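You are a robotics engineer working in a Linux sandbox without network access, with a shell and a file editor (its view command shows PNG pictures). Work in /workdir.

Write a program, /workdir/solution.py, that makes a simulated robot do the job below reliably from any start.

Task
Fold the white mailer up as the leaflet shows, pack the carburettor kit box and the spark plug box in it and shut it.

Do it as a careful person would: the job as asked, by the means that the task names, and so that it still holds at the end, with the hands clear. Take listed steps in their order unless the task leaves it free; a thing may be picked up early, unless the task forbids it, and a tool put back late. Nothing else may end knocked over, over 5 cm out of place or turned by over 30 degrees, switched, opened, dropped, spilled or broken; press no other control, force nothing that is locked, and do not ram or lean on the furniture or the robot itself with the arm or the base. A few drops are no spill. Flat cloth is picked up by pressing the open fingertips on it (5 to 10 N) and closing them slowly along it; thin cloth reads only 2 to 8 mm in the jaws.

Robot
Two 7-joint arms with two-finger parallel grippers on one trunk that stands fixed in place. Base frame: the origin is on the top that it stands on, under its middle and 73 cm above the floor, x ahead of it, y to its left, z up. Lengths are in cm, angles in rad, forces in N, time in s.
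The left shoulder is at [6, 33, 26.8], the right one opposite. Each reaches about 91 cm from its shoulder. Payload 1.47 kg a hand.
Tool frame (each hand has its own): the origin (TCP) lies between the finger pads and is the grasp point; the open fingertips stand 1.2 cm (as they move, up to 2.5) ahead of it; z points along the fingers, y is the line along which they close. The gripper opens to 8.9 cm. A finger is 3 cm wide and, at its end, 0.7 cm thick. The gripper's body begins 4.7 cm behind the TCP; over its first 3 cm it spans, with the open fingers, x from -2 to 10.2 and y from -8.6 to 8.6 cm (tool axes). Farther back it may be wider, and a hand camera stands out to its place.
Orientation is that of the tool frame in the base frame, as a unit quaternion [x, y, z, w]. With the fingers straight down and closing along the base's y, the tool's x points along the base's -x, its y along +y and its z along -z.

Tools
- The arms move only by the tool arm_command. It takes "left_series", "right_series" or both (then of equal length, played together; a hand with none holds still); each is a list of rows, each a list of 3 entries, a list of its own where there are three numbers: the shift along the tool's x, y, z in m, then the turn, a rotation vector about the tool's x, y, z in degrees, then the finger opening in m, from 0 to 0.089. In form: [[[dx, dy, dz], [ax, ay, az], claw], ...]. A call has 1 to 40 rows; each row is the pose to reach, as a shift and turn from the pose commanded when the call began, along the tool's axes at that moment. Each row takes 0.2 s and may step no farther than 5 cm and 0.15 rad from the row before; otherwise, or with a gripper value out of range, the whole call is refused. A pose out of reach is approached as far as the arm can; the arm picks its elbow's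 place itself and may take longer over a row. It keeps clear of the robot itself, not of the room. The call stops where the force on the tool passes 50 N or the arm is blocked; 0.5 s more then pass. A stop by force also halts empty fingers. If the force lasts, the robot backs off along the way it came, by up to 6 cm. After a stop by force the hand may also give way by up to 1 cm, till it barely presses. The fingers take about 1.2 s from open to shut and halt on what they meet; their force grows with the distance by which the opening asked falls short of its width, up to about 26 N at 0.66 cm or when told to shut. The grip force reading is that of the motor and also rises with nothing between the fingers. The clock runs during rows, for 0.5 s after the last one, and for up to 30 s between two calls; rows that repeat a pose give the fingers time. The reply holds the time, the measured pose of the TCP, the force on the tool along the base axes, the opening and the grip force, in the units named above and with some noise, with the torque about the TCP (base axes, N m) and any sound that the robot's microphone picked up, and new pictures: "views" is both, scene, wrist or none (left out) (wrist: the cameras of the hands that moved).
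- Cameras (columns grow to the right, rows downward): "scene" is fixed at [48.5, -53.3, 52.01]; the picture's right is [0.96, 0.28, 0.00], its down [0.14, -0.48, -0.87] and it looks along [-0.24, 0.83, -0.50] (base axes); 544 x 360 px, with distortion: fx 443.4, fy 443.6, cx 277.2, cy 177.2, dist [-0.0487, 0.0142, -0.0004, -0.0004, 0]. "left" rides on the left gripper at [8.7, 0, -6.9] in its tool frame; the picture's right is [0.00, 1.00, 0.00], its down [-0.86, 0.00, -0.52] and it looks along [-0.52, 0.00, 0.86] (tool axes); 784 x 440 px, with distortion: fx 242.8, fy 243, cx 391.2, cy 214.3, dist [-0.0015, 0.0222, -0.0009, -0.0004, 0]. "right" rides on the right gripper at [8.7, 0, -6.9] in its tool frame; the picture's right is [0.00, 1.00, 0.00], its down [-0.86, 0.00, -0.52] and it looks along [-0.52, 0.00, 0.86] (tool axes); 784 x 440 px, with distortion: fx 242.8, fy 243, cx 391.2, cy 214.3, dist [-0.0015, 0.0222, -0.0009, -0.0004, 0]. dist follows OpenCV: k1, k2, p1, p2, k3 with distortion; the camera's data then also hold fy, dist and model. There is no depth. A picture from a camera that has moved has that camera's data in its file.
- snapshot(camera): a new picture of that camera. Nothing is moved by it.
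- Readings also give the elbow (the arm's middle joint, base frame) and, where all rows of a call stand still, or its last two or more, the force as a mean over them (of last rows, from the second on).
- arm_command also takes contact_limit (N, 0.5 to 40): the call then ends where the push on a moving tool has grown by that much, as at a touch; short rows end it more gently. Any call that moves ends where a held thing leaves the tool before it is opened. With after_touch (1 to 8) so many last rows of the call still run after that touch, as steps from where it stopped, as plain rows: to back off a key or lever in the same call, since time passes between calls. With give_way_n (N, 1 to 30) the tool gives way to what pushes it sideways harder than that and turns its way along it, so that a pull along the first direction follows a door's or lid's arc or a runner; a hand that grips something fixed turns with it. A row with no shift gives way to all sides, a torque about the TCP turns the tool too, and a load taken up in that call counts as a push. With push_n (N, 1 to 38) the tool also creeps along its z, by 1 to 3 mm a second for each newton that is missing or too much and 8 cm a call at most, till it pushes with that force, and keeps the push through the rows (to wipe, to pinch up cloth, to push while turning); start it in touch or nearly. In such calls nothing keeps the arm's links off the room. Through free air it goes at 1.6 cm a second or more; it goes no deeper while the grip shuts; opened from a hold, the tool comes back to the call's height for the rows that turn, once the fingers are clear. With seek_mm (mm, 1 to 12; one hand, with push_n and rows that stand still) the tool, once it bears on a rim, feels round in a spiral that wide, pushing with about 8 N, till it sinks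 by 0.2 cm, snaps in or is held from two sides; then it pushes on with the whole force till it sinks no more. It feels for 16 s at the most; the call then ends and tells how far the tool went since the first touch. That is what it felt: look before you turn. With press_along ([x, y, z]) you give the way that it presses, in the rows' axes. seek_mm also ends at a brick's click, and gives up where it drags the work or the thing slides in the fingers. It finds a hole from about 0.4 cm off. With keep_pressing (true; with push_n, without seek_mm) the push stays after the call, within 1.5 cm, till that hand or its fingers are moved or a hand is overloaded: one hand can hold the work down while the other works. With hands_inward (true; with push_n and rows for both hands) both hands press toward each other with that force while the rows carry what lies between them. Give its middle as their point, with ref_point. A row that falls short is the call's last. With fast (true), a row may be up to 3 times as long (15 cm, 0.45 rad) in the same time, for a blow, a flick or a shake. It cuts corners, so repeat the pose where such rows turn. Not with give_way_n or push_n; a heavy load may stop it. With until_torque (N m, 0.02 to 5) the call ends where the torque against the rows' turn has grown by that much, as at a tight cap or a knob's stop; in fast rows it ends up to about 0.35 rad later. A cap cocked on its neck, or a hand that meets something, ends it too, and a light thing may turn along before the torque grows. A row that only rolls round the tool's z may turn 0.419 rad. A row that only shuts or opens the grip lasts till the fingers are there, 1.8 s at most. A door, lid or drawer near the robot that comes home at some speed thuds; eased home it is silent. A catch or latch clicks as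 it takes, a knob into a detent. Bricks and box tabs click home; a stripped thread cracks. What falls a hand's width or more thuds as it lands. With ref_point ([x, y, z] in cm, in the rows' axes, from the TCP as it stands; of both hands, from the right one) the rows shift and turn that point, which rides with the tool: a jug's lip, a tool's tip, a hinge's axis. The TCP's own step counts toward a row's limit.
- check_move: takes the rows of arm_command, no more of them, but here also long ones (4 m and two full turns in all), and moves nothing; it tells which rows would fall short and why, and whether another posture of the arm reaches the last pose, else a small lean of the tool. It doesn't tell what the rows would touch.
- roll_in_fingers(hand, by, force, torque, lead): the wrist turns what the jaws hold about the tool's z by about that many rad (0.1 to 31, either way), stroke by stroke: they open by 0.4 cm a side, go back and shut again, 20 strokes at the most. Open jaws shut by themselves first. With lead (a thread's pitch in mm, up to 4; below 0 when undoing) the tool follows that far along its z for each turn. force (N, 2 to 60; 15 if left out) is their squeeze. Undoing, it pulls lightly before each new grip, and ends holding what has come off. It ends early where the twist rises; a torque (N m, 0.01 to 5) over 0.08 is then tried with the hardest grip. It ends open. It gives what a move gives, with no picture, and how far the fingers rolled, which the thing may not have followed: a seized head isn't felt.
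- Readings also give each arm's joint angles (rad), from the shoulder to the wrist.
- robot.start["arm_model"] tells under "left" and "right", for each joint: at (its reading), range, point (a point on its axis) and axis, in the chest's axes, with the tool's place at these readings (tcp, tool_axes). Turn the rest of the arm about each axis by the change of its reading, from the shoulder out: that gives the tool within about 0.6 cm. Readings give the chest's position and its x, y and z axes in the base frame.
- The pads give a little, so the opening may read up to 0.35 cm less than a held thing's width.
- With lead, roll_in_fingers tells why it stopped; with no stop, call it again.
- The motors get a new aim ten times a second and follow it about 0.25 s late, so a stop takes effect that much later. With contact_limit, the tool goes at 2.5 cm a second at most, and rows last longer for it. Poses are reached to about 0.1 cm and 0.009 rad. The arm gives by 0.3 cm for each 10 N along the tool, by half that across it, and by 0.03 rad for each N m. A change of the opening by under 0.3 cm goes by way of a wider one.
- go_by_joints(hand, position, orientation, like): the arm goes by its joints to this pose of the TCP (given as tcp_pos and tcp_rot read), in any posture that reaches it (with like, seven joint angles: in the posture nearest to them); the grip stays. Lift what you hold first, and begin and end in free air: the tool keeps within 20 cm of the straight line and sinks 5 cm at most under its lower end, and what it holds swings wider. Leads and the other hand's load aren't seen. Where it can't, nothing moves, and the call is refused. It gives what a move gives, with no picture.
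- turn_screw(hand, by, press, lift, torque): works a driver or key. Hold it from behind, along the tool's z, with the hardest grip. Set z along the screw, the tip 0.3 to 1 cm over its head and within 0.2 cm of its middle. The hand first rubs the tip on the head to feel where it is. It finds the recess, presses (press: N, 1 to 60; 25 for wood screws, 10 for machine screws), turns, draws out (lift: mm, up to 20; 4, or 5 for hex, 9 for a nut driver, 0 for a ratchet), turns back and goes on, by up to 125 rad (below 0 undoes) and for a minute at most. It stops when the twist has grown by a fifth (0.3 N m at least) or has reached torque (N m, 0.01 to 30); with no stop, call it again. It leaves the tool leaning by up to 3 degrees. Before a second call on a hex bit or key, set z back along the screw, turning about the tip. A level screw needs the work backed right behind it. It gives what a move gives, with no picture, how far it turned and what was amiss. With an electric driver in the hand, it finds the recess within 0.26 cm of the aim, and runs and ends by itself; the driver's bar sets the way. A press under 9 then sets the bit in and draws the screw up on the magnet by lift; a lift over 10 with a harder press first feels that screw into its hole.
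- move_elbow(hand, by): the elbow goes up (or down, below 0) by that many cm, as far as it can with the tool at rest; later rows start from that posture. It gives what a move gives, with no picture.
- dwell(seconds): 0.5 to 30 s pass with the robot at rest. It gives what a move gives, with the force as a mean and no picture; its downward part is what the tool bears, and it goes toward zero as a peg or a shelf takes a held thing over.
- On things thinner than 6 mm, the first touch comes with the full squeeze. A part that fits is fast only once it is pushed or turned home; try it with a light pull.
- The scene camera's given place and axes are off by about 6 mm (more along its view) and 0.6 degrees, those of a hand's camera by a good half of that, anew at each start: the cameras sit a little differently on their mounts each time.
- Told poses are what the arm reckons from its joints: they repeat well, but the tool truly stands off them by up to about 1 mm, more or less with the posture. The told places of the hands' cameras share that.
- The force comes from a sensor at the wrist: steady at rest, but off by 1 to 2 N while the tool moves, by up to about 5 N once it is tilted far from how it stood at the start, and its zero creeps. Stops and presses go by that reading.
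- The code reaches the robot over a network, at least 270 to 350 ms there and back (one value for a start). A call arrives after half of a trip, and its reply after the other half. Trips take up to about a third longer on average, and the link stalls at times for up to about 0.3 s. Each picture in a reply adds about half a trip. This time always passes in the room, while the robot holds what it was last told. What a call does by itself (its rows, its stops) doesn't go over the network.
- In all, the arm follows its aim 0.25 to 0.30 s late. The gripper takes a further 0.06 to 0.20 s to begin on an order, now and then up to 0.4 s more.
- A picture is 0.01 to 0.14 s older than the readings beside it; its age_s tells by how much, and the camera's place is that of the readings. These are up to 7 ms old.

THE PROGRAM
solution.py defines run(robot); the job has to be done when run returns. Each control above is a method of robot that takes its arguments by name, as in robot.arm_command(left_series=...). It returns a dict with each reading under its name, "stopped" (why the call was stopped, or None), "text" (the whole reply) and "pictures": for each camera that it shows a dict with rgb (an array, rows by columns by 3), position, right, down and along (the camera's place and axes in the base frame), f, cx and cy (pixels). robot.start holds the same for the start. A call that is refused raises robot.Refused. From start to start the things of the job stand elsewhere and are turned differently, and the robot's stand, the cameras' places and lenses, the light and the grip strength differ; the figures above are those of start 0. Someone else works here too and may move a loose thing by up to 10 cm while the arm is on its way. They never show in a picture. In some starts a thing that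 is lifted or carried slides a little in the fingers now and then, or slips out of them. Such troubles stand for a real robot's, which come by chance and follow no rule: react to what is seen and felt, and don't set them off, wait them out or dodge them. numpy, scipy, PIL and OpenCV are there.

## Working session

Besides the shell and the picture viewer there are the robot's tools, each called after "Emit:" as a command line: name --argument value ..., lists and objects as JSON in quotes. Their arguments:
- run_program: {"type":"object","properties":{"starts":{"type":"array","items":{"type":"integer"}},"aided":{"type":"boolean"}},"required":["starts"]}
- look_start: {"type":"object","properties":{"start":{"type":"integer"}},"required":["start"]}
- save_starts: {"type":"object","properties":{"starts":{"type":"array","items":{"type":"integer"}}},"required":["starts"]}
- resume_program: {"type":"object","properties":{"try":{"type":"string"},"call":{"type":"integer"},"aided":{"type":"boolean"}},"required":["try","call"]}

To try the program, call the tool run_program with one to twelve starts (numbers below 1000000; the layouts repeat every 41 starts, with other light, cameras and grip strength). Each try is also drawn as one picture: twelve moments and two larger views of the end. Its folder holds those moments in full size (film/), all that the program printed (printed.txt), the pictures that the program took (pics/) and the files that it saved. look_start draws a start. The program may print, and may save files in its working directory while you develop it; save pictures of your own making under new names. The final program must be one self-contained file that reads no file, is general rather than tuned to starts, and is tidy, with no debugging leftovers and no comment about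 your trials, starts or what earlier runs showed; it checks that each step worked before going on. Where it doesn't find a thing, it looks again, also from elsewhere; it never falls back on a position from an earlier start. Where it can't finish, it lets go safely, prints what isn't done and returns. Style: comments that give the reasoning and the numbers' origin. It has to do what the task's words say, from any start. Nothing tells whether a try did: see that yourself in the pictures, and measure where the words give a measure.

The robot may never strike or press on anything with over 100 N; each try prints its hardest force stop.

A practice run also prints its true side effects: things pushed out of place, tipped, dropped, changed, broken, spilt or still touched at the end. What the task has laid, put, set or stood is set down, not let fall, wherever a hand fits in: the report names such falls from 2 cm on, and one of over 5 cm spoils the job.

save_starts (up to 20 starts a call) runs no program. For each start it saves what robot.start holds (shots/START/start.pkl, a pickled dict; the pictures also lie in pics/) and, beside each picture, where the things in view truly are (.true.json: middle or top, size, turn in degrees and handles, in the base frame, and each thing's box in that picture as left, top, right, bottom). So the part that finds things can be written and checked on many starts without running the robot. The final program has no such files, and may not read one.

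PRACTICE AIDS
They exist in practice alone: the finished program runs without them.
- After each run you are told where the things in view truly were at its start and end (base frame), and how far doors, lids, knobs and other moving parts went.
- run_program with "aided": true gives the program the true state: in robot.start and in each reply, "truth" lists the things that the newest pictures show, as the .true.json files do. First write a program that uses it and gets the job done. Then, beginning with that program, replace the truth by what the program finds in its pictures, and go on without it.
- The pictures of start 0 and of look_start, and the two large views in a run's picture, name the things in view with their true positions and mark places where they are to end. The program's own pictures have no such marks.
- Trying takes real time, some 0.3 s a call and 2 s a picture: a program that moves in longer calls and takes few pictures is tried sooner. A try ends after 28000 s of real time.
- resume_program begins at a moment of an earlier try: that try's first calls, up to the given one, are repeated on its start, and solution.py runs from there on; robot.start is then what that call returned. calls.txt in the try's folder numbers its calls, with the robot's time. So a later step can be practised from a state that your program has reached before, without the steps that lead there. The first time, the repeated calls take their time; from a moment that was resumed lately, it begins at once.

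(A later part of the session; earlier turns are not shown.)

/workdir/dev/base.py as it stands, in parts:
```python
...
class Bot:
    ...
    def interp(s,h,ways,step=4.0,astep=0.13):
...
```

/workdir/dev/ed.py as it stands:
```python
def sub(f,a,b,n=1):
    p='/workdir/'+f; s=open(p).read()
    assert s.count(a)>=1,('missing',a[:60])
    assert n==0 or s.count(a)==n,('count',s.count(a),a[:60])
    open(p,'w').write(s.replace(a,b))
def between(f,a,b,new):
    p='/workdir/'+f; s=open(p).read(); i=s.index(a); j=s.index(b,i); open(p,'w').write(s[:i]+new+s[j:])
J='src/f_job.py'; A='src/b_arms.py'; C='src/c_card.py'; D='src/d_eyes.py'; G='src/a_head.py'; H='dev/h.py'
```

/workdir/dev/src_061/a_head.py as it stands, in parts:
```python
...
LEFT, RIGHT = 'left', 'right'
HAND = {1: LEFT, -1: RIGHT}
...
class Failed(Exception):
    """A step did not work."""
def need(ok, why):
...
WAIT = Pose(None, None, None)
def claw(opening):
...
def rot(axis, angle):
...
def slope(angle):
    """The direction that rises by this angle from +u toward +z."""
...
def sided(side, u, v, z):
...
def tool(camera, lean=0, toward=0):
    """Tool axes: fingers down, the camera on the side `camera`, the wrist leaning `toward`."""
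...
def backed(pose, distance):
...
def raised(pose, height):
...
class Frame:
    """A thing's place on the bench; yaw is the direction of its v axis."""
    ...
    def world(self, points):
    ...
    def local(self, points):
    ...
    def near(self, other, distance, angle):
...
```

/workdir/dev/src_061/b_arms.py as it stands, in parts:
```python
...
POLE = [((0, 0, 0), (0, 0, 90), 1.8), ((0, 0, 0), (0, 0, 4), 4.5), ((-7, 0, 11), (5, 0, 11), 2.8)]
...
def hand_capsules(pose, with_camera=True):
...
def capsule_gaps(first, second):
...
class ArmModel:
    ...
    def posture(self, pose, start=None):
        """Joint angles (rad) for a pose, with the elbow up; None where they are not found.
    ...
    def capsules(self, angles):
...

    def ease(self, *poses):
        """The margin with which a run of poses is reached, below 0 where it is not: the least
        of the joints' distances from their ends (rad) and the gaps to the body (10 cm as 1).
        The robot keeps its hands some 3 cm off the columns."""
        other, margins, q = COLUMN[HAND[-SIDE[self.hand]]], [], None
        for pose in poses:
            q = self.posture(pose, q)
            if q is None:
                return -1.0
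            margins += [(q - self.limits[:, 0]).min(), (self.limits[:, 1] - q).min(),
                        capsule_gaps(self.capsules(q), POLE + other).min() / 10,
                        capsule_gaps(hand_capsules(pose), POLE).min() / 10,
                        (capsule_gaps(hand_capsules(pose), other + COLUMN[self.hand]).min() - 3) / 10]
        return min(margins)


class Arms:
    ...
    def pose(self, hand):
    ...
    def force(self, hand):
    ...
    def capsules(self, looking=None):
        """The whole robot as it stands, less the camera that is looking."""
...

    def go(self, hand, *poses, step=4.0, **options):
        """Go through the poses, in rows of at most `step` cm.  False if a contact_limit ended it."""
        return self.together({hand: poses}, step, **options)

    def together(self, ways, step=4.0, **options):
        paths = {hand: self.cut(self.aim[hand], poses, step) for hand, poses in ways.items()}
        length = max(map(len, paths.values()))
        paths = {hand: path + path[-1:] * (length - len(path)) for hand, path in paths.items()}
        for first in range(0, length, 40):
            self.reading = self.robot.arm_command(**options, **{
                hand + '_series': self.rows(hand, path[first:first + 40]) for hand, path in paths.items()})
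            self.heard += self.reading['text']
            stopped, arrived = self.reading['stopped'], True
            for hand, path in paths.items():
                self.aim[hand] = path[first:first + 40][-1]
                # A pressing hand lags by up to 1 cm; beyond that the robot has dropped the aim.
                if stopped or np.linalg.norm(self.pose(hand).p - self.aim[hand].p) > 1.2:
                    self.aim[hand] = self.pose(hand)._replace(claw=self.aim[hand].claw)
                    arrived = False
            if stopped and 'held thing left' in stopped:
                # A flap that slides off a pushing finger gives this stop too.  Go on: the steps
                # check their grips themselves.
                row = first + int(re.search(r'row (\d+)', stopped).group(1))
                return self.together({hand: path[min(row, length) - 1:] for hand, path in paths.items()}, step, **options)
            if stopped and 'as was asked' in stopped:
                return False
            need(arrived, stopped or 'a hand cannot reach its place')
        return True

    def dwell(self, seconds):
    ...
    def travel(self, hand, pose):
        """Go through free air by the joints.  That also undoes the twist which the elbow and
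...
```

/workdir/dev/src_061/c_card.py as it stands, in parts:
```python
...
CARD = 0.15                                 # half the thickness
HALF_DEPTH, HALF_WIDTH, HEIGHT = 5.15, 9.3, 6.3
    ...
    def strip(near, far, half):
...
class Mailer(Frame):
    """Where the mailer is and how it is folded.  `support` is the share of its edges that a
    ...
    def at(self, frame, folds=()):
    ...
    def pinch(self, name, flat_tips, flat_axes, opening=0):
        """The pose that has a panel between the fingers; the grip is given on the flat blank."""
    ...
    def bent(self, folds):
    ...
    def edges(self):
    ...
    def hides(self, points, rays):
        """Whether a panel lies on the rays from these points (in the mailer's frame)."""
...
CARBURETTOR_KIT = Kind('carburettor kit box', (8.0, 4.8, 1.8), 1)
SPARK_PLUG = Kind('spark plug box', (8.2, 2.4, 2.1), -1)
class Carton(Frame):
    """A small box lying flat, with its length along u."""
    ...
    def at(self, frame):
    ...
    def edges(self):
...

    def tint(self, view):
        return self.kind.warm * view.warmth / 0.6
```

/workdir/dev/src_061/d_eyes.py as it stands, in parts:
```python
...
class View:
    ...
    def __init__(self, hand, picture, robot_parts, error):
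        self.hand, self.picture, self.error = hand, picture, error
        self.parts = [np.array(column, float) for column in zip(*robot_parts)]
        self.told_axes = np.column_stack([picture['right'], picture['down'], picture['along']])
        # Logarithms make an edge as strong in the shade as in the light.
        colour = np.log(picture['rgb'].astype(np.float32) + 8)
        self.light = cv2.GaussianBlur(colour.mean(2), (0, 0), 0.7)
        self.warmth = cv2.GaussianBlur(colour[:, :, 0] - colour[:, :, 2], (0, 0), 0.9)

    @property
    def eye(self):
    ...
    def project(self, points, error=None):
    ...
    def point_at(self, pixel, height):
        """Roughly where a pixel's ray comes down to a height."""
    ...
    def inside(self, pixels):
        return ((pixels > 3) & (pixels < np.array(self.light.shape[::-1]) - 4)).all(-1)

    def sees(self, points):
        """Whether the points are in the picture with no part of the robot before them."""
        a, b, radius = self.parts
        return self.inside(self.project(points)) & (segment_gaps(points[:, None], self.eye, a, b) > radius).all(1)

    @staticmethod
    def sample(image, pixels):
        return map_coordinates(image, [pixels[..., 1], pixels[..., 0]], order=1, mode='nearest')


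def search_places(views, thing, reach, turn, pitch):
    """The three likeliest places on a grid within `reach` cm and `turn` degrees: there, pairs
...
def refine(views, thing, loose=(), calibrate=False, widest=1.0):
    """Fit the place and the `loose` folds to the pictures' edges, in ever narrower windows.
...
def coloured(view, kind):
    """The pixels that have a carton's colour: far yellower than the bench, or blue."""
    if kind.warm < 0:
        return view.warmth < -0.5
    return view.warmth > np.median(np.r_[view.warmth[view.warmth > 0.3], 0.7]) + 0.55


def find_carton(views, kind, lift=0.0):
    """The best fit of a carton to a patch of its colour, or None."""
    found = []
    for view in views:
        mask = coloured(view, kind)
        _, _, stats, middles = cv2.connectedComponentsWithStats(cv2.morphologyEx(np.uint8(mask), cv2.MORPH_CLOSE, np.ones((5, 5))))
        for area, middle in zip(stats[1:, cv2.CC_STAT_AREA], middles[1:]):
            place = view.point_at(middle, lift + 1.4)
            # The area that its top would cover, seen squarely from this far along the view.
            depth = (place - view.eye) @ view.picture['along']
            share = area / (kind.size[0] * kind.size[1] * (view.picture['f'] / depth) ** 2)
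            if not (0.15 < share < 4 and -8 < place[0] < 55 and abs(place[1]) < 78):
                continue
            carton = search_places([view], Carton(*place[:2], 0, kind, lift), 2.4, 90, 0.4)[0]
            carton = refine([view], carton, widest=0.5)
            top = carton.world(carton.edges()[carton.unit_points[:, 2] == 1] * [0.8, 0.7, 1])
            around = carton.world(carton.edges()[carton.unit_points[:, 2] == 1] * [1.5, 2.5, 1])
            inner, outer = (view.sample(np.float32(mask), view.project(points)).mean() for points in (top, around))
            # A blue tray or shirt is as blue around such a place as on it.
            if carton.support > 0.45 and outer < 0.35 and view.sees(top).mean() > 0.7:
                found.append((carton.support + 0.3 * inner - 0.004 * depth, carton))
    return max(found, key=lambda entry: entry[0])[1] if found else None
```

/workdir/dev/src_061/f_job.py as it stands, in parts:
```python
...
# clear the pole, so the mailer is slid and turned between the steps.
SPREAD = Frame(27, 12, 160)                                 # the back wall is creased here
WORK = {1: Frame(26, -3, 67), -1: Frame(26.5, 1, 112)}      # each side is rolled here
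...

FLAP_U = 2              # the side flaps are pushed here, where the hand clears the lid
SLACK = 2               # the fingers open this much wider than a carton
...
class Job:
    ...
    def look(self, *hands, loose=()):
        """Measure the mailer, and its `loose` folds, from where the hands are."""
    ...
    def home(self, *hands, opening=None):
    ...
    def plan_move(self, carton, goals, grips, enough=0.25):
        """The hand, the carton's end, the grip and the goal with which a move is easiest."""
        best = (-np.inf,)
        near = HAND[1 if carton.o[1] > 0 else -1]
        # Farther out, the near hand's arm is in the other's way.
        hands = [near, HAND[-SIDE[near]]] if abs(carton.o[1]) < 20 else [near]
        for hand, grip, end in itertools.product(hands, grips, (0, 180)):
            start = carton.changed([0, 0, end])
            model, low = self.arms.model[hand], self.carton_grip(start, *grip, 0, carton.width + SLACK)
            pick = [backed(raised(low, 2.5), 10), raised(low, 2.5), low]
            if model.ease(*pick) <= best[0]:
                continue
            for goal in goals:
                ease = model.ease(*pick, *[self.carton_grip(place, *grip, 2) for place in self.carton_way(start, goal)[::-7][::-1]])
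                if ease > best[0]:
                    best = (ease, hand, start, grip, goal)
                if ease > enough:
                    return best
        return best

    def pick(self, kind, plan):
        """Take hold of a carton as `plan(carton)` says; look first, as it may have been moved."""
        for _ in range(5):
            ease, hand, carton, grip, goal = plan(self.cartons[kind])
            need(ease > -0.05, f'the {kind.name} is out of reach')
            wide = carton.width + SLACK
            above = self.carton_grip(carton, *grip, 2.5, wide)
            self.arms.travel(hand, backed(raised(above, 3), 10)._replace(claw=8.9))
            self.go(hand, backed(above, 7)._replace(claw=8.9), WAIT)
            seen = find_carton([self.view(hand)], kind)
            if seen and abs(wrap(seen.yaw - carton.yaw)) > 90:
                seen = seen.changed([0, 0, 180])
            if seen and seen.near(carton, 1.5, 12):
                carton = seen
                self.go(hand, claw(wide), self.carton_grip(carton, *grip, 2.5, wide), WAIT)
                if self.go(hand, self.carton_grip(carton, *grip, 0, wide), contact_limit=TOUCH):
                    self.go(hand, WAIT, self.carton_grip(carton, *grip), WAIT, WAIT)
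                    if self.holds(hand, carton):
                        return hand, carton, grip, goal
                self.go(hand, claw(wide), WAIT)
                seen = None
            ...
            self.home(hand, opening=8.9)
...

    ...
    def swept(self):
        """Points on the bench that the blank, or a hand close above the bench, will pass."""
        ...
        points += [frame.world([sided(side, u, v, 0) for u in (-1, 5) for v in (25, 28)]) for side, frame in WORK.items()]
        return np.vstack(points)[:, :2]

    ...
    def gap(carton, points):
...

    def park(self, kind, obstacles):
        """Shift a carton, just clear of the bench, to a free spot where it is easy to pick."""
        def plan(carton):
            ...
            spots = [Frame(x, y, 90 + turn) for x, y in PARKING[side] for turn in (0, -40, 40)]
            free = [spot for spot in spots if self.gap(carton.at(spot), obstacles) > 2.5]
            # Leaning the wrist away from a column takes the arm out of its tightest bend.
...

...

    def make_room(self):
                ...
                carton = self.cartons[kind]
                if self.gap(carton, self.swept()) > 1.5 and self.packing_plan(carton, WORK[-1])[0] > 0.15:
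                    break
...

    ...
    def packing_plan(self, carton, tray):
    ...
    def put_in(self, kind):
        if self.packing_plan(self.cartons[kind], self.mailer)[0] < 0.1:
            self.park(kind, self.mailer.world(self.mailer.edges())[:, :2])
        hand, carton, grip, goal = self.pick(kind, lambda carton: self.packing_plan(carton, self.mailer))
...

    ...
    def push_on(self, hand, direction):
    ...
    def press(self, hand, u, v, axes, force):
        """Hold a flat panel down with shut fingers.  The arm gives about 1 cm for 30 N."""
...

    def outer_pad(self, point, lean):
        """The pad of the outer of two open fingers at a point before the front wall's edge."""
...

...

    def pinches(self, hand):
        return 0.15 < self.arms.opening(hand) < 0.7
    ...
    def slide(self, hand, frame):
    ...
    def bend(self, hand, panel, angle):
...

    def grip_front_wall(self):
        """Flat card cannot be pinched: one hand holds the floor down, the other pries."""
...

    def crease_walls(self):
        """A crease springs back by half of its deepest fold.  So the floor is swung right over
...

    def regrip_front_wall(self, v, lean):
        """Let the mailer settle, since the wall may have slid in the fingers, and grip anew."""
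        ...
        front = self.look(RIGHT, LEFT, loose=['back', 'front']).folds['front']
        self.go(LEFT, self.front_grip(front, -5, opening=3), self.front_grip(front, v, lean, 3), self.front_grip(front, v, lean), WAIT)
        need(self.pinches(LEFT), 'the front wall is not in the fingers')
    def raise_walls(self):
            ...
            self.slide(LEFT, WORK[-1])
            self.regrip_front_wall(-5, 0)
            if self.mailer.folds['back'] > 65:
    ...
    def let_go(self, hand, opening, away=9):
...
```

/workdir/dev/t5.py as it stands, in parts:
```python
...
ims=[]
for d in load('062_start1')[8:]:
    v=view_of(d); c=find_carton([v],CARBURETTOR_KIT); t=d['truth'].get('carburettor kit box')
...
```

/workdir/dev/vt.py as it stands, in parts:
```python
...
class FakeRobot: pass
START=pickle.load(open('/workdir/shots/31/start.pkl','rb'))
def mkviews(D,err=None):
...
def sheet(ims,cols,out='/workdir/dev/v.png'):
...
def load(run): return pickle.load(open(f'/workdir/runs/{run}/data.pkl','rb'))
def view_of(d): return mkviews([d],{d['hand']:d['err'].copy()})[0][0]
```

View /workdir/dev/v.png

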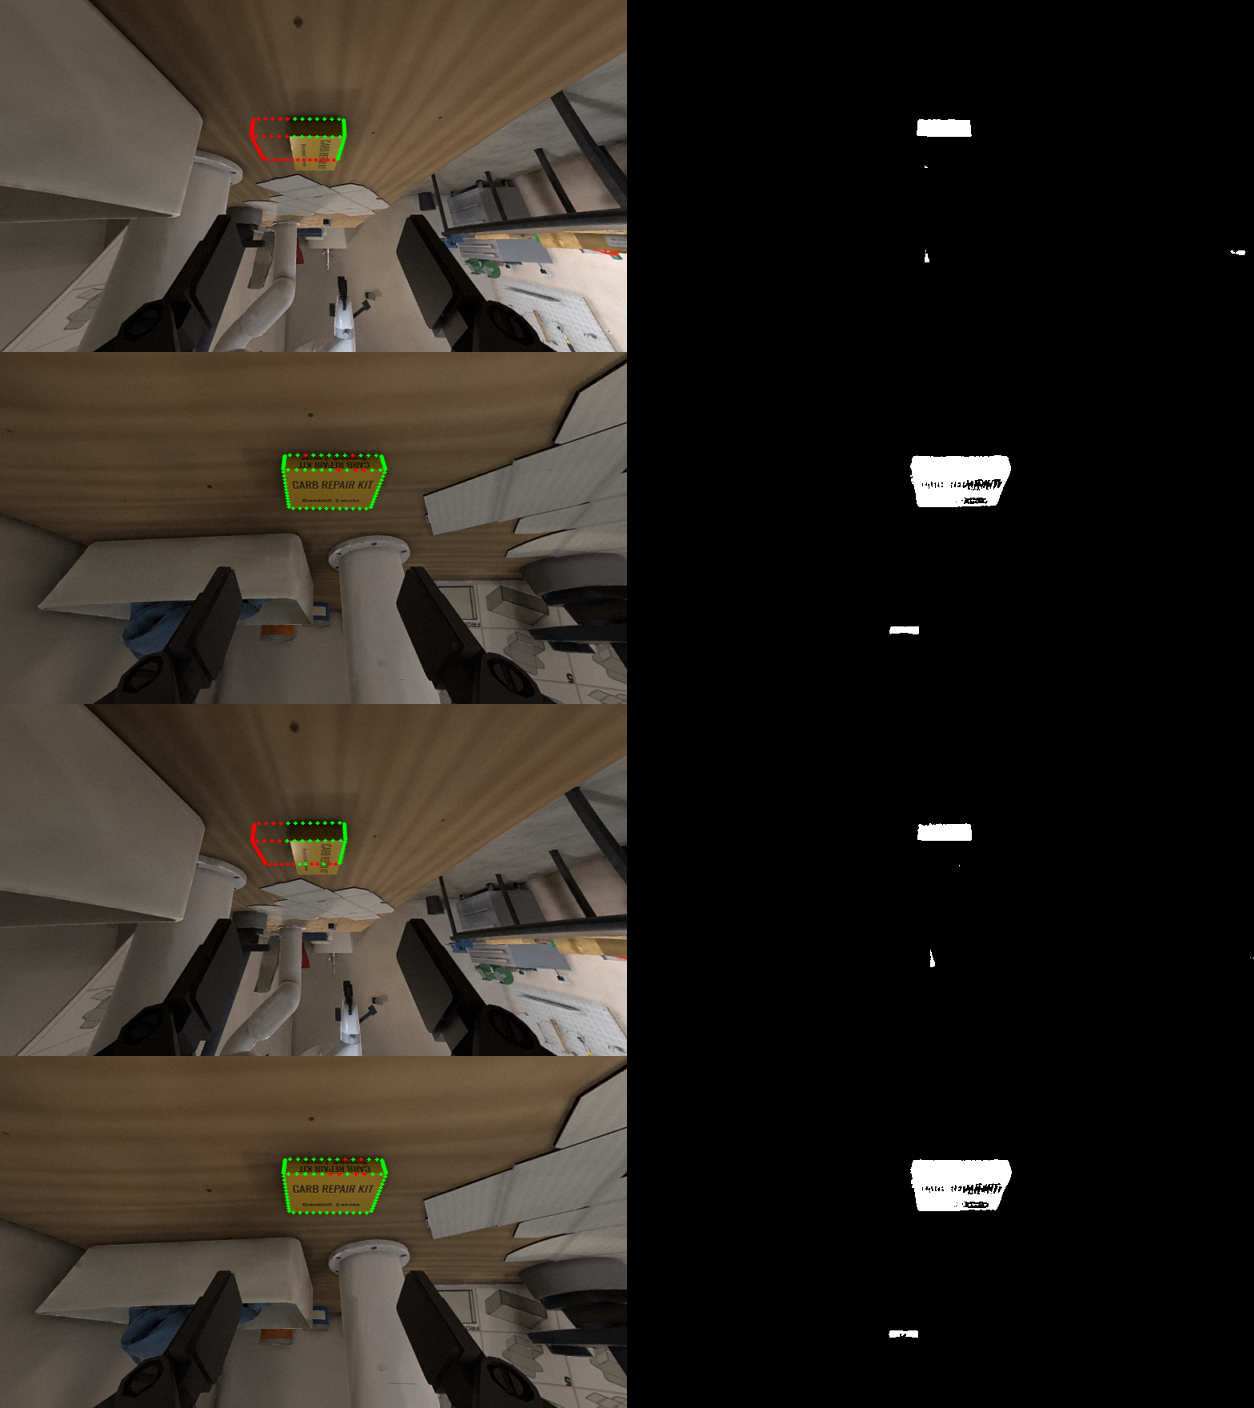

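```bash
cd /workdir/dev && python - <<'E'
from ed import *
s=open('/workdir/'+D).read(); i=s.index("def find_carton(")
open('/workdir/'+D,'w').write(s[:i]+'''def carton_guesses(view, kind):
    """Places about each patch of a carton's colour.  Where its top glares, a patch is one side only."""
    mask = cv2.morphologyEx(np.uint8(coloured(view, kind)), cv2.MORPH_CLOSE, np.ones((5, 5)))
    _, _, stats, middles = cv2.connectedComponentsWithStats(mask)
    for area, middle in zip(stats[1:, cv2.CC_STAT_AREA], middles[1:]):
        place = view.point_at(middle, 1.4)
        # The area that its top would cover, seen squarely from this far along the view.
        depth = (place - view.eye) @ view.picture['along']
        share = area / (kind.size[0] * kind.size[1] * (view.picture['f'] / depth) ** 2)
        if 0.12 < share < 4 and -8 < place[0] < 55 and abs(place[1]) < 78:
            yield from search_places([view], Carton(*place[:2], 0, kind), 4.4, 90, 0.4)


def find_carton(views, kind, expected=None):
    """The best fit of a carton, or None."""
    found = []
    for view in views:
        mask = np.float32(coloured(view, kind))
        for guess in itertools.chain([expected] if expected else [], carton_guesses(view, kind)):
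            carton = refine([view], guess, widest=0.6)
            corners = carton.edges()[carton.unit_points[:, 2] == 1]
            top, around = carton.world(corners * [0.8, 0.7, 1]), carton.world(corners * [1.5, 2.5, 1])
            inner, outer = (view.sample(mask, view.project(points)).mean() for points in (top, around))
            # A blue tray or shirt is as blue around such a place as on it.
            if carton.support > 0.6 and outer < 0.35 and view.sees(top).mean() > 0.7:
                found.append((carton.support + 0.2 * inner - 0.006 * np.linalg.norm(carton.o - view.eye), carton))
                if guess is expected and carton.support > 0.8:
                    return carton
    return max(found, key=lambda entry: entry[0])[1] if found else None

''')
sub(J,"seen = find_carton([self.view(hand)], kind)\n            if seen and abs","seen = find_carton([self.view(hand)], kind, carton)\n            if seen and abs")
between(A,"            stopped, arrived = self.reading['stopped'], True","            if stopped and 'held thing left'","""            stopped, arrived = self.reading['stopped'], not self.reading['stopped']
            for hand, path in paths.items():
                self.aim[hand] = aim = path[first:first + 40][-1]
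                short = f'{hand} hand out of reach' in self.reading['text'] and np.linalg.norm(self.pose(hand).p - aim.p)
                if stopped or short > 0.2:
                    self.aim[hand] = self.pose(hand)._replace(claw=aim.claw)
                arrived &= short < 1
""")
sub(A,'''    def ease(self, *poses):''','''    def ease(self, *poses, things=()):''')
sub(A,"capsule_gaps(hand_capsules(pose), POLE).min() / 10,","capsule_gaps(hand_capsules(pose), POLE + list(things)).min() / 10,")
sub(A,"""    def go(self, hand""","""    def gap_between(self, poses):
        \"\"\"The room between the two arms, with each hand at its pose.\"\"\"
        postures = {hand: self.model[hand].posture(pose) for hand, pose in poses.items()}
        if any(q is None for q in postures.values()):
            return -10
        arms = [self.model[hand].capsules(postures[hand]) + hand_capsules(pose) for hand, pose in poses.items()]
        return capsule_gaps(*arms).min()

    def go(self, hand""")
sub(J,"""        for hand, grip, end in itertools.product(hands, grips, (0, 180)):""","""        # Things up to 9 cm high stand about the back of the bench beyond the left column.
        corner = np.array([14, 43 if carton.o[0] > 19 else max(43, carton.o[1] + 6), 0])
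        things = [(corner + z * Z, corner + z * Z + 30 * way, 0.5) for z in (2, 5, 8.5) for way in (-X, Y)]
        for hand, grip, end in itertools.product(hands, grips, (0, 180)):""")
sub(J,"            if model.ease(*pick) <= best[0]:","            if model.ease(*pick, things=things) <= best[0]:")
sub(J,"[::-7][::-1]])\n","[::-7][::-1]],\n                                  things=things)\n")
between(J,"    def outer_pad(","    def pinches(",'''    def outer_pad(self, side, point, lean):
        """The pad of the outer of two open fingers at a point before the front wall's edge."""
        return self.mailer.pose(point - 1.6 * slope(-lean), rot(Y, lean) @ tool(-90 * side), 3.2)

    def pry(self, side, height, first_lean, plan):
        """Push the pad against the front wall's cut edge and take the edge up by friction.
        `plan` lists the wall's angle, the hand's lean and the push along the wall."""
        hand, hinge, radius, angle, lean = HAND[side], sided(side, HALF_DEPTH, PRY_V, height), 5.7, 0, first_lean
        self.go(hand, *[self.outer_pad(side, sided(side, 12.6, PRY_V, z), lean) for z in (3, 0.7)], WAIT, WAIT)
        idle = self.arms.force(hand) @ self.mailer.R
        self.go(hand, self.outer_pad(side, sided(side, 12.6, PRY_V, height), lean), WAIT,
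                self.outer_pad(side, hinge + radius * X, lean), WAIT, WAIT, step=0.3)
        for new_angle, new_lean, push in plan:
            excess = self.push_on(hand, slope(angle)) - idle @ slope(angle) - push
            new_radius = min(6.2, radius + np.clip(0.05 * excess, -0.25, 0.25))
            self.go(hand, *[self.outer_pad(side, hinge + np.interp(f, [0, 0.5], [radius, new_radius]) * slope(angle + (new_angle - angle) * f),
                                           lean + (new_lean - lean) * f) for f in (0.25, 0.5, 0.75, 1)], step=0.7)
            angle, lean, radius = new_angle, new_lean, new_radius

    def front_grip(self, fold, v, lean=0, opening=0, side=1):
        """A hand on the front wall, 3.4 cm deep, leaning toward its own side."""
        return self.mailer.bent({'front': fold}).pinch('front', sided(side, HALF_DEPTH + 2.9, v, CARD),
                                                       rot(Y, 90) @ tool(-90 * side, lean, 90 * side), opening)

''')
between(J,"    def grip_front_wall(","    def crease_walls(",'''    def plan_prying(self):
        """The side whose hand pries, and where and how the other presses, in line with the push."""
        best = (-np.inf,)
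        for side in HAND:
            prying = [self.outer_pad(side, sided(side, 15, PRY_V, 12), 6), self.outer_pad(side, sided(side, 11, PRY_V, 0), 6),
                      self.front_grip(50, PRY_V, 0, 3, side)]
            reach = self.arms.model[HAND[side]].ease(*prying)
            for u, lean, toward in ((-2, 10, 180), (-2, 20, 180), (-2, 15, 225), (-1, 20, 270), (-1, 20, 120), (0, 25, 90)):
                hold = sided(side, u, PRY_V, 0), tool(90 * side, lean, toward * side)
                low, high = (self.mailer.pose(hold[0] + z * Z, hold[1]) for z in (1, 12))
                ease = min(reach, self.arms.model[HAND[-side]].ease(high, low),
                           *[(self.arms.gap_between({HAND[side]: a, HAND[-side]: b}) - 2) / 10
                             for a, b in zip(prying, (high, low, low))])
                if ease > best[0]:
                    best = (ease, side, *hold)
                if ease > 0.15:
                    return best
        return best

    def pry_front_wall(self):
        """Flat card cannot be pinched: one hand holds the floor down, the other pries.  Gives
        the hand that then has the wall."""
        for _ in range(4):
            planned = self.mailer
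            ease, side, hold, axes = self.plan_prying()
            need(ease > -0.1, 'the front wall is out of reach')
            hand, holder = HAND[side], HAND[-side]
            self.arms.travel(holder, planned.pose(hold + 12 * Z, axes))
            self.arms.travel(hand, self.outer_pad(side, sided(side, 15, PRY_V, 12), 6))
            pressed = self.press(holder, *hold[:2], axes, 28)
            if self.look(LEFT, RIGHT, loose=['front']).near(planned, 1.5, 8) and pressed:
                # The first lift leaves the edge high enough for the fingertip to get under it.
                self.pry(side, 0.05, 6, [(6, 6, 11), (16, 6, 11), (26, 6, 11)])
                self.go(hand, *[self.outer_pad(side, sided(side, u, PRY_V, 1.6), lean) for u, lean in ((11.2, 10), (12.6, 15))])
                self.pry(side, 0.25, 15, [(7, 18, 9), (17, 30, 8), (30, 42, 5)])
                self.go(hand, self.outer_pad(side, sided(side, HALF_DEPTH, PRY_V, CARD) + 4.6 * slope(36), 45),
                        self.front_grip(50, PRY_V, 0, 3, side), self.front_grip(50, PRY_V, 0, 0, side), WAIT, step=1)
                if not self.pinches(hand):
                    self.let_go(hand, 3.2)
            self.go(holder, raised(self.arms.aim[holder], 12))
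            self.home(holder)
            if self.pinches(hand):
                self.mailer = self.mailer.bent({'front': 50})
                return hand
            self.home(hand)
        raise Failed('the front wall cannot be lifted')

    def grip_front_wall(self):
        """The left hand ends up with the front wall.  If the right hand pried, it first creases
        the wall so that it stays up."""
        if self.pry_front_wall() == RIGHT:
            self.slide(RIGHT, HAND_OVER)
            self.bend(RIGHT, 'front', 105)
            self.arms.dwell(2)
            self.bend(RIGHT, 'front', 54)
            self.let_go(RIGHT, 3)
            self.home(RIGHT)
            self.arms.travel(LEFT, backed(self.front_grip(54, PRY_V, 0, 3.5), 9))
            front = self.look(LEFT, RIGHT, loose=['front']).folds['front']
            grip = self.front_grip(front, PRY_V, 0, 3.5)
            self.go(LEFT, backed(grip, 5), grip, WAIT, claw(0), WAIT)
            need(self.pinches(LEFT), 'the front wall is not in the fingers')

''')
sub(J,"self.go(LEFT, self.front_grip(front, -5, opening=3), self.front_grip(front, v, lean, 3), self.front_grip(front, v, lean), WAIT)","self.go(LEFT, self.front_grip(front, PRY_V, 0, 3), WAIT, claw(0), WAIT)")
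sub(J,"def regrip_front_wall(self, v, lean):","def regrip_front_wall(self):")
sub(J,"self.regrip_front_wall(-5, 0)","self.regrip_front_wall()")
sub(J,"FLAP_U = 2 ","PRY_V = -5              # the front wall is pried beside its notch, across from the hand's own side\nFLAP_U = 2 ")
sub(J,"SPREAD = Frame","HAND_OVER = Frame(25, 4, 95)                                # either hand reaches the front wall\nSPREAD = Frame")
E
cat > t3.py <<'E'
exec(open('/workdir/dev/vt.py').read()); exec(open('/workdir/src/f_job.py').read())
sys.path.insert(0,'/workdir/dev'); from lay import things
r=FakeRobot(); r.start=START
from multiprocessing import Pool
def one(n):
    T=things(n); j=Job(r); t=T['white mailer']; j.mailer=Mailer(*t['centre'][:2],t['yaw'],{}); t0=time.time()
    e,side,hold,axes=j.plan_prying(); out=f"{n} {t['centre'][:2]} {t['yaw']:.0f} pry {HAND[side][0]} {e:.2f} {(-axes[:2,2]).round(1)} {time.time()-t0:.0f}s"
    for k in(CARBURETTOR_KIT,SPARK_PLUG):
        if k.name not in T: continue
        t=T[k.name]; c=Carton(*t['centre'][:2],t['yaw']+90,k); t0=time.time()
        p=j.packing_plan(c,WORK[-1]); g=j.gap(c,j.swept()); out+=f' | {k.name[:4]} {np.round(c.o[:2])} '
        if g>1.5 and p[0]>.15: out+=f'direct {p[0]:.2f}'
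        else:
            j.cartons[k]=c
            class S(Exception): pass
            def pick(kind,plan): raise S(plan(c))
            j.pick=pick
            try: j.park(k,j.swept())
            except S as x: p=x.args[0]; out+=f'park {p[1][0]} {p[0]:.2f} {p[3]} y{p[4].o[1]:.0f}'
        out+=f' {time.time()-t0:.0f}s'
    return out
for o in Pool(2).map(one,range(41)): print(o)
E
OMP_NUM_THREADS=1 python t3.py
```

```text
0 [24.9, 16.9] 79 pry l 0.01 [-0.3  0. ] 1s | carb [ 8. 48.] park l -0.12 (180, 20, 0) y50 3s | spar [33. -6.] park r 0.32 (0, 25, 0) y-34 0s
1 [26.4, 7.4] 118 pry r 0.01 [-0.3 -0. ] 1s | carb [23. 39.] park l 0.12 (0, 38, 2.5) y38 2s | spar [ 24. -28.] park r 0.33 (0, 38, 2.5) y-34 1s
2 [26.8, 2.5] 100 pry r 0.01 [-0.3 -0. ] 1s | carb [21. 33.] park l 0.31 (0, 38, 2.5) y38 1s | spar [ 30. -39.] direct 0.49 0s
3 [20.8, 11.8] 103 pry l 0.01 [-0.3  0. ] 1s | carb [29. 39.] direct 0.47 0s | spar [ 19. -27.] park r 0.44 (0, 38, 2.5) y-34 0s
4 [28.1, 12.8] 70 pry l 0.01 [-0.3  0. ] 1s | carb [26. 45.] direct 0.36 0s | spar [ 20. -16.] park r 0.34 (0, 25, 0) y-34 0s
5 [27.7, 17.8] 76 pry l 0.01 [-0.3  0. ] 1s | carb [29. 47.] direct 0.33 0s | spar [ 16. -20.] park r 0.16 (0, 38, 2.5) y-34 1s
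6 [15.7, -2.4] 89 pry l 0.00 [-0.3  0. ] 1s | carb [17. 30.] park l 0.03 (180, 45, 2.5) y38 2s | spar [ 22. -38.] park r 0.27 (0, 38, 2.5) y-34 1s
7 [21.2, 17.7] 113 pry l 0.01 [-0.3  0. ] 2s | carb [ 6. 47.] park l -0.13 (180, 20, 0) y44 2s | spar [ 27. -19.] park r 0.39 (0, 25, 0) y-34 0s
8 [22.2, 23.9] 71 pry l -0.10 [-0.2 -0.2] 1s | carb [15. 54.] park l -0.15 (0, 25, 0) y56 2s | spar [27. -8.] park r 0.39 (0, 25, 0) y-34 0s
9 [25.4, 5.2] 100 pry r 0.01 [-0.3 -0. ] 2s | carb [25. 39.] park l 0.29 (0, 38, 2.5) y38 2s | spar [  7. -18.] park r 0.22 (0, 25, 0) y-34 2s
10 [14.8, -1.2] -80 pry r 0.01 [-0.3 -0. ] 1s | carb [ 21. -32.] direct 0.19 0s | spar [23. 43.] direct 0.37 0s
11 [21.6, 22.6] 117 pry l 0.01 [-0.3  0. ] 2s | carb [14. 57.] park l 0.25 (180, 45, 2.5) y50 2s | spar [ 15. -15.] park r 0.28 (0, 25, 0) y-34 1s
12 [25.7, 4.9] 93 pry l 0.01 [-0.3  0. ] 1s | carb [25. 33.] park l 0.34 (0, 25, 0) y38 0s | spar [ 17. -29.] park r 0.03 (180, 45, 2.5) y-34 1s
13 [30.9, 1.8] 87 pry r 0.01 [-0.3 -0. ] 1s | carb [17. 24.] park l 0.38 (0, 38, 2.5) y38 1s | spar [ 11. -17.] park l 0.43 (0, 38, 2.5) y-34 3s
14 [28.6, 19.9] 74 pry l 0.01 [-0.3  0. ] 2s | carb [ 5. 50.] park l -0.13 (180, 20, 0) y50 4s | spar [ 18. -10.] park r 0.39 (0, 25, 0) y-34 0s
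15 [30.8, 9.9] 103 pry r 0.01 [-0.3 -0. ] 1s | carb [23. 38.] park l 0.40 (0, 38, 2.5) y38 2s | spar [ 20. -34.] direct 0.16 0s
16 [14.6, 13.4] 119 pry r 0.01 [-0.3 -0. ] 1s | carb [22. 46.] direct 0.33 0s | spar [ 22. -26.] park r 0.26 (0, 25, 0) y-34 0s
17 [26.6, -1.1] 62 pry l 0.01 [-0.3  0. ] 2s | carb [31. 38.] direct 0.54 0s | spar [ 32. -24.] park r 0.27 (0, 25, 0) y-34 0s
18 [25.1, 11.5] 105 pry l 0.01 [-0.3  0. ] 1s | carb [23. 40.] park l 0.27 (0, 38, 2.5) y44 1s
19 [20.1, 5.8] 69 pry l 0.01 [-0.3  0. ] 1s | carb [19. 30.] park l 0.20 (0, 38, 2.5) y38 1s | spar [ 21. -26.] park r 0.26 (0, 25, 0) y-34 0s
20 [21.0, 15.8] 100 pry l 0.01 [-0.3  0. ] 1s | carb [32. 57.] direct 0.49 0s | spar [  6. -19.] direct 0.16 1s
21 [21.6, 7.7] 111 pry l 0.01 [-0.3  0. ] 1s | carb [23. 40.] direct 0.27 0s | spar [ 12. -22.] park r 0.05 (0, 25, 0) y-34 1s
22 [22.2, 12.2] 86 pry l 0.01 [-0.3  0. ] 1s | carb [14. 50.] park l 0.02 (0, 38, 2.5) y44 2s
23 [9.6, 15.1] -82 pry l -0.13 [-0.3  0. ] 1s | carb [27. -2.] park r 0.39 (0, 25, 0) y-34 0s | spar [ 6. 66.] park l 0.31 (0, 38, 2.5) y44 2s
24 [23.2, 19.5] 55 pry l -0.10 [-0.2 -0.2] 1s | carb [25. 45.] park l 0.41 (0, 25, 0) y50 1s | spar [ 10. -20.] park r 0.43 (0, 38, 2.5) y-34 1s
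25 [22.6, 16.9] 121 pry l 0.01 [-0.3  0. ] 2s | carb [18. 48.] direct 0.17 0s | spar [23. -9.] park r 0.39 (0, 25, 0) y-34 0s
26 [26.2, 21.4] 64 pry l -0.02 [-0.3  0. ] 2s | carb [16. 46.] park l -0.10 (180, 20, 0) y50 2s | spar [ 17. -21.] park r 0.14 (0, 38, 2.5) y-34 2s
27 [25.7, 6.8] 129 pry l 0.01 [-0.3  0. ] 2s | carb [20. 35.] direct 0.18 0s | spar [ 16. -27.] park r 0.01 (180, 45, 2.5) y-34 1s
28 [20.3, 9.1] 122 pry l 0.01 [-0.3  0. ] 1s | carb [24. 30.] park l 0.28 (0, 38, 2.5) y38 1s | spar [ 20. -22.] park r 0.31 (0, 25, 0) y-34 0s
29 [19.4, -3.2] 91 pry l 0.01 [-0.3  0. ] 1s | carb [29. 37.] direct 0.33 0s | spar [ 34. -21.] park r 0.39 (0, 25, 0) y-34 0s
30 [20.0, 26.6] 103 pry l -0.10 [-0.2 -0.2] 2s | carb [ 4. 54.] park l -0.13 (180, 20, 0) y56 5s | spar [ 18. -15.] park r 0.26 (0, 25, 0) y-34 0s
31 [23.3, 5.2] 119 pry l 0.01 [-0.3  0. ] 1s | carb [17. 38.] park l 0.02 (180, 45, 2.5) y38 2s | spar [ 26. -34.] direct 0.17 0s
32 [22.5, 28.1] 71 pry l -0.10 [-0.2 -0.2] 1s | carb [21. 55.] park l 0.27 (0, 38, 2.5) y56 1s | spar [15. -1.] park l 0.27 (0, 25, 0) y-34 3s
33 [21.5, 17.9] 82 pry l 0.01 [-0.3  0. ] 2s | carb [20. 54.] park l 0.03 (180, 45, 2.5) y50 2s | spar [ 20. -19.] park r 0.30 (0, 25, 0) y-34 1s
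34 [20.3, 24.3] 104 pry l -0.01 [-0.3  0. ] 2s | carb [21. 59.] park l -0.08 (0, 38, 2.5) y50 2s | spar [ 12. -10.] park r 0.18 (0, 25, 0) y-34 1s
35 [15.6, 7.8] 62 pry l -0.13 [-0.2  0. ] 1s | carb [18. 49.] park l -0.01 (180, 20, 0) y44 2s | spar [ 19. -28.] park r 0.28 (0, 38, 2.5) y-34 1s
36 [29.7, 3.6] 105 pry l 0.01 [-0.3  0. ] 1s | carb [14. 23.] park l 0.40 (0, 38, 2.5) y38 2s | spar [ 16. -26.] park r -0.00 (0, 25, 3) y-34 1s
37 [22.7, 13.4] 82 pry l 0.01 [-0.3  0. ] 1s | carb [28. 46.] direct 0.37 0s | spar [ 12. -19.] park r 0.43 (0, 38, 2.5) y-34 1s
38 [15.4, 14.7] -61 pry l -0.02 [-0.3  0. ] 1s | carb [13. -8.] park r 0.31 (0, 25, 0) y-34 1s | spar [14. 61.] park l 0.00 (180, 20, 0) y44 2s
39 [20.9, 6.9] 88 pry l 0.01 [-0.3  0. ] 1s | carb [35. 35.] direct 0.61 0s | spar [ 26. -22.] park r 0.35 (0, 25, 0) y-34 0s
40 [20.3, 5.5] 62 pry l 0.01 [-0.3  0. ] 1s | carb [19. 33.] park l 0.05 (180, 45, 2.5) y38 2s | spar [ 18. -21.] park r 0.27 (0, 25, 0) y-34 0s
```

```bash
cd /workdir/dev && cat > t6.py <<'E'
exec(open('/workdir/dev/vt.py').read()); exec(open('/workdir/src/f_job.py').read())
sys.path.insert(0,'/workdir/dev'); from lay import things
r=FakeRobot(); r.start=START
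from multiprocessing import Pool
def gaps(A,P):
    C={}
    for h,p in P.items():
        q=A.model[h].posture(p)
        if q is None: return -9,-9
        C[h]=(A.model[h].capsules(q),hand_capsules(p))
    (a,b),(c,d)=C.values()
    return min(capsule_gaps(a,c+d).min(),capsule_gaps(b,c).min()),capsule_gaps(b,d).min()
def one(n):
    T=things(n); j=Job(r); t=T['white mailer']; M=j.mailer=Mailer(*t['centre'][:2],t['yaw'],{}); A=j.arms; res=[]
    base=None
    for side in HAND:
      for v in(-5,5,-7,7):
       for cam in(-90,90):
        pad=lambda u,z:M.pose(np.array([u,v,z])-1.6*slope(-6),rot(Y,6)@tool(cam),3.2)
        pr=[pad(15,12),pad(11,0),M.bent({'front':50}).pinch('front',[8.05,v,CARD],rot(Y,90)@tool(cam),3)]
        reach=A.model[HAND[side]].ease(*pr)
        if reach<.05 and (side,v,cam)!=(1,-5,-90): continue
        for u,lean,to,c in itertools.chain([(-2,10,180,90)],itertools.product((-3,),(20,),(180,135,225,100,260),(90,270))):
            lo,hi=(M.pose([u,v,z],tool(c,lean,to)) for z in(1,12)); e=A.model[HAND[-side]].ease(hi,lo)
            if e<.05 and base: continue
            g=np.min([gaps(A,{HAND[side]:a,HAND[-side]:b}) for a,b in zip(pr[:2],(hi,lo))],0)
            row=(round(min(reach,e,g[0]/20,(g[1]+1)/10),2),HAND[side][0],v,cam,(lean,to,c),round(reach,2),round(e,2),g.round(1).tolist())
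            base=base or row; res.append(row)
    res.sort(reverse=True)
    return f"{n} {t['centre'][:2]} {t['yaw']:.0f} base {base[5:]}\n   "+'\n   '.join(map(str,res[:3] if base[0]<.12 else [])).replace('np.float64','')
for o in Pool(2).map(one,[31,2,0,24,35,8,26,30,32,17,40,19,6,16,34,29,10,23,38]): print(o.replace('np.float64','').strip())
E
time OMP_NUM_THREADS=1 python t6.py
```

```text
31 [23.3, 5.2] 119 base ((0.66), (0.44), [6.1, 0.7])
2 [26.8, 2.5] 100 base ((0.93), (0.43), [4.5, 0.7])
0 [24.9, 16.9] 79 base ((0.58), (0.71), [0.6, 0.7])
   ((0.35), 'l', -7, 90, (20, 225, 90), (0.62), (0.67), [7.0, 2.5])
   ((0.35), 'l', -7, -90, (20, 225, 90), (0.61), (0.67), [7.0, 2.5])
   ((0.33), 'l', -5, 90, (20, 225, 90), (0.58), (0.67), [6.6, 2.5])
24 [23.2, 19.5] 55 base ((0.46), (0.35), [-1.5, 0.7])
   ((0.17), 'l', -7, 90, (20, 260, 270), (0.48), (0.32), [3.3, 1.5])
   ((0.17), 'l', -7, 90, (20, 260, 90), (0.48), (0.41), [3.3, 1.5])
   ((0.17), 'l', -7, -90, (20, 260, 270), (0.48), (0.32), [3.3, 1.5])
35 [15.6, 7.8] 62 base ((0.64), (0.01), [1.4, 0.7])
   ((0.22), 'r', 5, 90, (20, 260, 90), (0.86), (0.22), [5.2, 1.5])
   ((0.22), 'l', 5, 90, (20, 260, 90), (0.48), (0.38), [4.3, 1.5])
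   ((0.22), 'l', 5, -90, (20, 260, 90), (0.48), (0.38), [4.3, 1.5])
8 [22.2, 23.9] 71 base ((0.36), (0.15), [-0.9, 0.7])
   ((0.26), 'l', -5, 90, (20, 225, 270), (0.36), (0.26), [5.2, 2.5])
   ((0.26), 'l', -5, -90, (20, 225, 270), (0.36), (0.26), [5.2, 2.5])
   ((0.25), 'l', -5, 90, (20, 225, 90), (0.36), (0.26), [4.9, 2.5])
26 [26.2, 21.4] 64 base ((0.51), (0.5), [-1.5, 0.7])
   ((0.24), 'l', -7, 90, (20, 225, 270), (0.53), (0.45), [4.7, 2.5])
   ((0.24), 'l', -7, 90, (20, 225, 90), (0.53), (0.45), [4.7, 2.5])
   ((0.24), 'l', -7, -90, (20, 225, 270), (0.53), (0.45), [4.7, 2.5])
30 [20.0, 26.6] 103 base ((0.25), (-0.01), [1.3, 0.7])
   ((0.25), 'l', -5, 90, (20, 260, 270), (0.25), (0.57), [5.4, 1.5])
   ((0.25), 'l', -5, -90, (20, 260, 270), (0.25), (0.57), [5.4, 1.5])
   ((0.25), 'l', -7, 90, (20, 260, 270), (0.29), (0.61), [5.7, 1.5])
32 [22.5, 28.1] 71 base ((0.3), (-0.15), [-1.9, 0.7])
   ((0.17), 'l', -7, 90, (20, 260, 270), (0.31), (0.26), [3.4, 1.5])
   ((0.17), 'l', -7, 90, (20, 260, 90), (0.31), (0.33), [3.4, 1.5])
   ((0.17), 'l', -7, -90, (20, 260, 270), (0.31), (0.26), [3.4, 1.5])
17 [26.6, -1.1] 62 base ((1.16), (0.42), [0.3, 0.7])
   ((0.41), 'r', -5, 90, (20, 180, 270), (0.52), (0.5), [10.2, 3.1])
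   ((0.41), 'r', -5, -90, (20, 180, 270), (0.5), (0.5), [10.2, 3.1])
   ((0.41), 'r', -7, 90, (20, 180, 270), (0.46), (0.48), [10.0, 3.1])
40 [20.3, 5.5] 62 base ((0.8), (0.26), [1.0, 0.7])
   ((0.25), 'r', -7, 90, (20, 100, 270), (0.46), (0.25), [8.9, 1.5])
   ((0.25), 'r', -7, 90, (20, 100, 90), (0.46), (0.25), [8.9, 1.5])
   ((0.25), 'r', -7, -90, (20, 100, 270), (0.28), (0.25), [8.9, 1.5])
19 [20.1, 5.8] 69 base ((0.78), (0.24), [1.8, 0.7])
   ((0.29), 'l', 5, 90, (20, 225, 270), (0.59), (0.36), [5.8, 2.5])
   ((0.29), 'l', 5, 90, (20, 225, 90), (0.59), (0.47), [5.8, 2.5])
   ((0.29), 'l', 5, -90, (20, 225, 270), (0.59), (0.36), [5.8, 2.5])
6 [15.7, -2.4] 89 base ((0.88), (0.18), [5.2, 0.7])
16 [14.6, 13.4] 119 base ((0.25), (0.31), [5.9, 0.7])
34 [20.3, 24.3] 104 base ((0.28), (0.11), [1.9, 0.7])
   ((0.31), 'l', -7, 90, (20, 225, 90), (0.33), (0.4), [6.2, 2.5])
   ((0.31), 'l', -7, -90, (20, 225, 90), (0.33), (0.4), [6.2, 2.5])
   ((0.25), 'l', -5, 90, (20, 260, 270), (0.29), (0.64), [5.9, 1.5])
29 [19.4, -3.2] 91 base ((0.97), (0.17), [5.1, 0.7])
10 [14.8, -1.2] -80 base ((-0.56), (0.47), [4.6, 0.7])
   ((-0.56), 'l', -5, -90, (20, 260, 270), (-0.56), (0.6), [0.8, 1.5])
   ((-0.56), 'l', -5, -90, (20, 260, 90), (-0.56), (0.26), [0.8, 1.5])
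   ((-0.56), 'l', -5, -90, (20, 225, 270), (-0.56), (0.67), [4.7, 2.5])
23 [9.6, 15.1] -82 base ((-0.13), (0.15), [3.6, 0.7])
   ((0.05), 'l', 5, -90, (20, 225, 270), (0.05), (0.34), [4.8, 2.5])
   ((0.05), 'l', 5, -90, (20, 225, 90), (0.05), (0.36), [4.8, 2.5])
   ((0.05), 'l', 5, -90, (20, 180, 270), (0.05), (0.61), [8.4, 3.1])
38 [15.4, 14.7] -61 base ((-0.02), (0.32), [2.5, 0.7])
   ((-0.02), 'l', -5, -90, (20, 180, 90), (-0.02), (0.42), [5.9, 3.1])
   ((-0.02), 'l', -5, -90, (20, 135, 270), (-0.02), (0.06), [3.0, 2.5])
   ((-0.02), 'l', -5, -90, (20, 135, 90), (-0.02), (0.49), [7.0, 2.5])
real	1m7.916s
user	2m7.656s
sys	0m0.195s
```

```bash
cd /workdir/dev && cat >> ../src/d_eyes.py <<'E'

def find_clutter(views, mailer, cartons):
    """Spots beside and behind the work where the pictures show something other than bare bench."""
    spots = np.stack(np.meshgrid(np.arange(-10, 29, 2.0), np.arange(-40, 79, 2.0), [0.0]), -1).reshape(-1, 3)
    seen, bare = np.zeros((2, len(spots)), bool)
    for view in views:
        shows = view.sees(spots)
        seen |= shows
        bare |= shows & (view.sample(view.warmth, view.project(spots)) > 0.62 * view.bench_warmth)
    for shift in (0 * X, X, Y, -X, -Y):
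        bare |= mailer.hides(mailer.local(spots) + 1.5 * shift - Z, np.tile(Z, (len(spots), 1)))
    for carton in cartons:
        bare |= carton.gaps(spots) < 3.5
    return spots[seen & ~bare]

E
python - <<'E'
from ed import *
sub(D,"""(0, 0), 0.9)
""","""(0, 0), 0.9)
        self.bench_warmth = np.median(np.r_[self.warmth[self.warmth > 0.3], 0.7])
""")
sub(D,"view.warmth > np.median(np.r_[view.warmth[view.warmth > 0.3], 0.7]) + 0.55","view.warmth > view.bench_warmth + 0.55")
sub(C,"""    def tint(self, view):
        return self.kind.warm""","""    def gaps(self, points):
        \"\"\"How far points on the bench are from its footprint.\"\"\"
        outside = np.abs(self.local(points)[:, :2]) - np.array(self.kind.size[:2]) / 2
        return np.linalg.norm(np.maximum(outside, 0), axis=1)

    def tint(self, view):
        return self.kind.warm""")
between(J,"    @staticmethod\n    def gap(","    def park(","")
sub(J,"return np.vstack(points)[:, :2]","return np.vstack(points)")
sub(J,"self.gap(carton.at(spot), obstacles)","carton.at(spot).gaps(obstacles).min()",2)
sub(J,"self.gap(carton, self.swept())","carton.gaps(self.swept()).min()")
sub(J,"self.mailer.world(self.mailer.edges())[:, :2])","self.mailer.world(self.mailer.edges()))")
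E
cat > t7.py <<'E'
exec(open('/workdir/dev/vt.py').read())
ims=[]
for run in ['062_start0','062_start1','062_start24','062_start32','062_start35','055_start10']:
    Dd=load(run)[:8]; V=[view_of(d) if 'err' in d else mkviews([d])[0][0] for d in Dd]; T={}
    for d in Dd: T.update(d['truth'])
    t=T['base']; M=Mailer(*t['centre'][:2],t['yaw'],{}); Cs=[Carton(*T[k.name]['centre'][:2],T[k.name]['yaw']+90,k) for k in(CARBURETTOR_KIT,SPARK_PLUG) if k.name in T]
    S=find_clutter(V,M,Cs); im=np.zeros((240,520,3),'uint8'); px=lambda p:(int((82-p[1])*4),int((45-p[0])*4))
    for p in M.world(M.edges()): cv2.circle(im,px(p),0,(255,255,255))
    for c in Cs:
        for p in c.world(c.edges()): cv2.circle(im,px(p),0,(0,255,255))
    for p in S: cv2.circle(im,px(p),2,(0,0,255),-1)
    if 'washing basket' in T: b=np.array(T['washing basket']['centre']); cv2.rectangle(im,px(b-[11.5,15,0]),px(b+[11.5,15,0]),(0,255,0))
    for p in((6,33),(6,-33),(0,0)): cv2.circle(im,px(p),20,(255,0,0))
    ims.append(im); print([round(v.bench_warmth,2) for v in V])
sheet(ims,2)
E
python t7.py
```

```text
[np.float32(0.53), np.float32(0.54), np.float32(0.51), np.float32(0.52), np.float32(0.52), np.float32(0.5), np.float32(0.5), np.float32(0.51)]
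[np.float32(0.56), np.float32(0.58), np.float32(0.54), np.float32(0.55), np.float32(0.54), np.float32(0.53), np.float32(0.54), np.float32(0.54)]
[np.float32(0.48), np.float32(0.4), np.float32(0.47), np.float32(0.44), np.float32(0.48), np.float32(0.41), np.float32(0.42), np.float32(0.44)]
[np.float32(0.37), np.float32(0.35), np.float32(0.38), np.float32(0.37), np.float32(0.39), np.float32(0.37), np.float32(0.37), np.float32(0.36)]
[np.float32(0.35), np.float32(0.42), np.float32(0.36), np.float32(0.35), np.float32(0.36), np.float32(0.41), np.float32(0.42), np.float32(0.42)]
[np.float32(0.49), np.float32(0.42), np.float32(0.4), np.float32(0.44), np.float32(0.41), np.float32(0.44), np.float32(0.39)]
```

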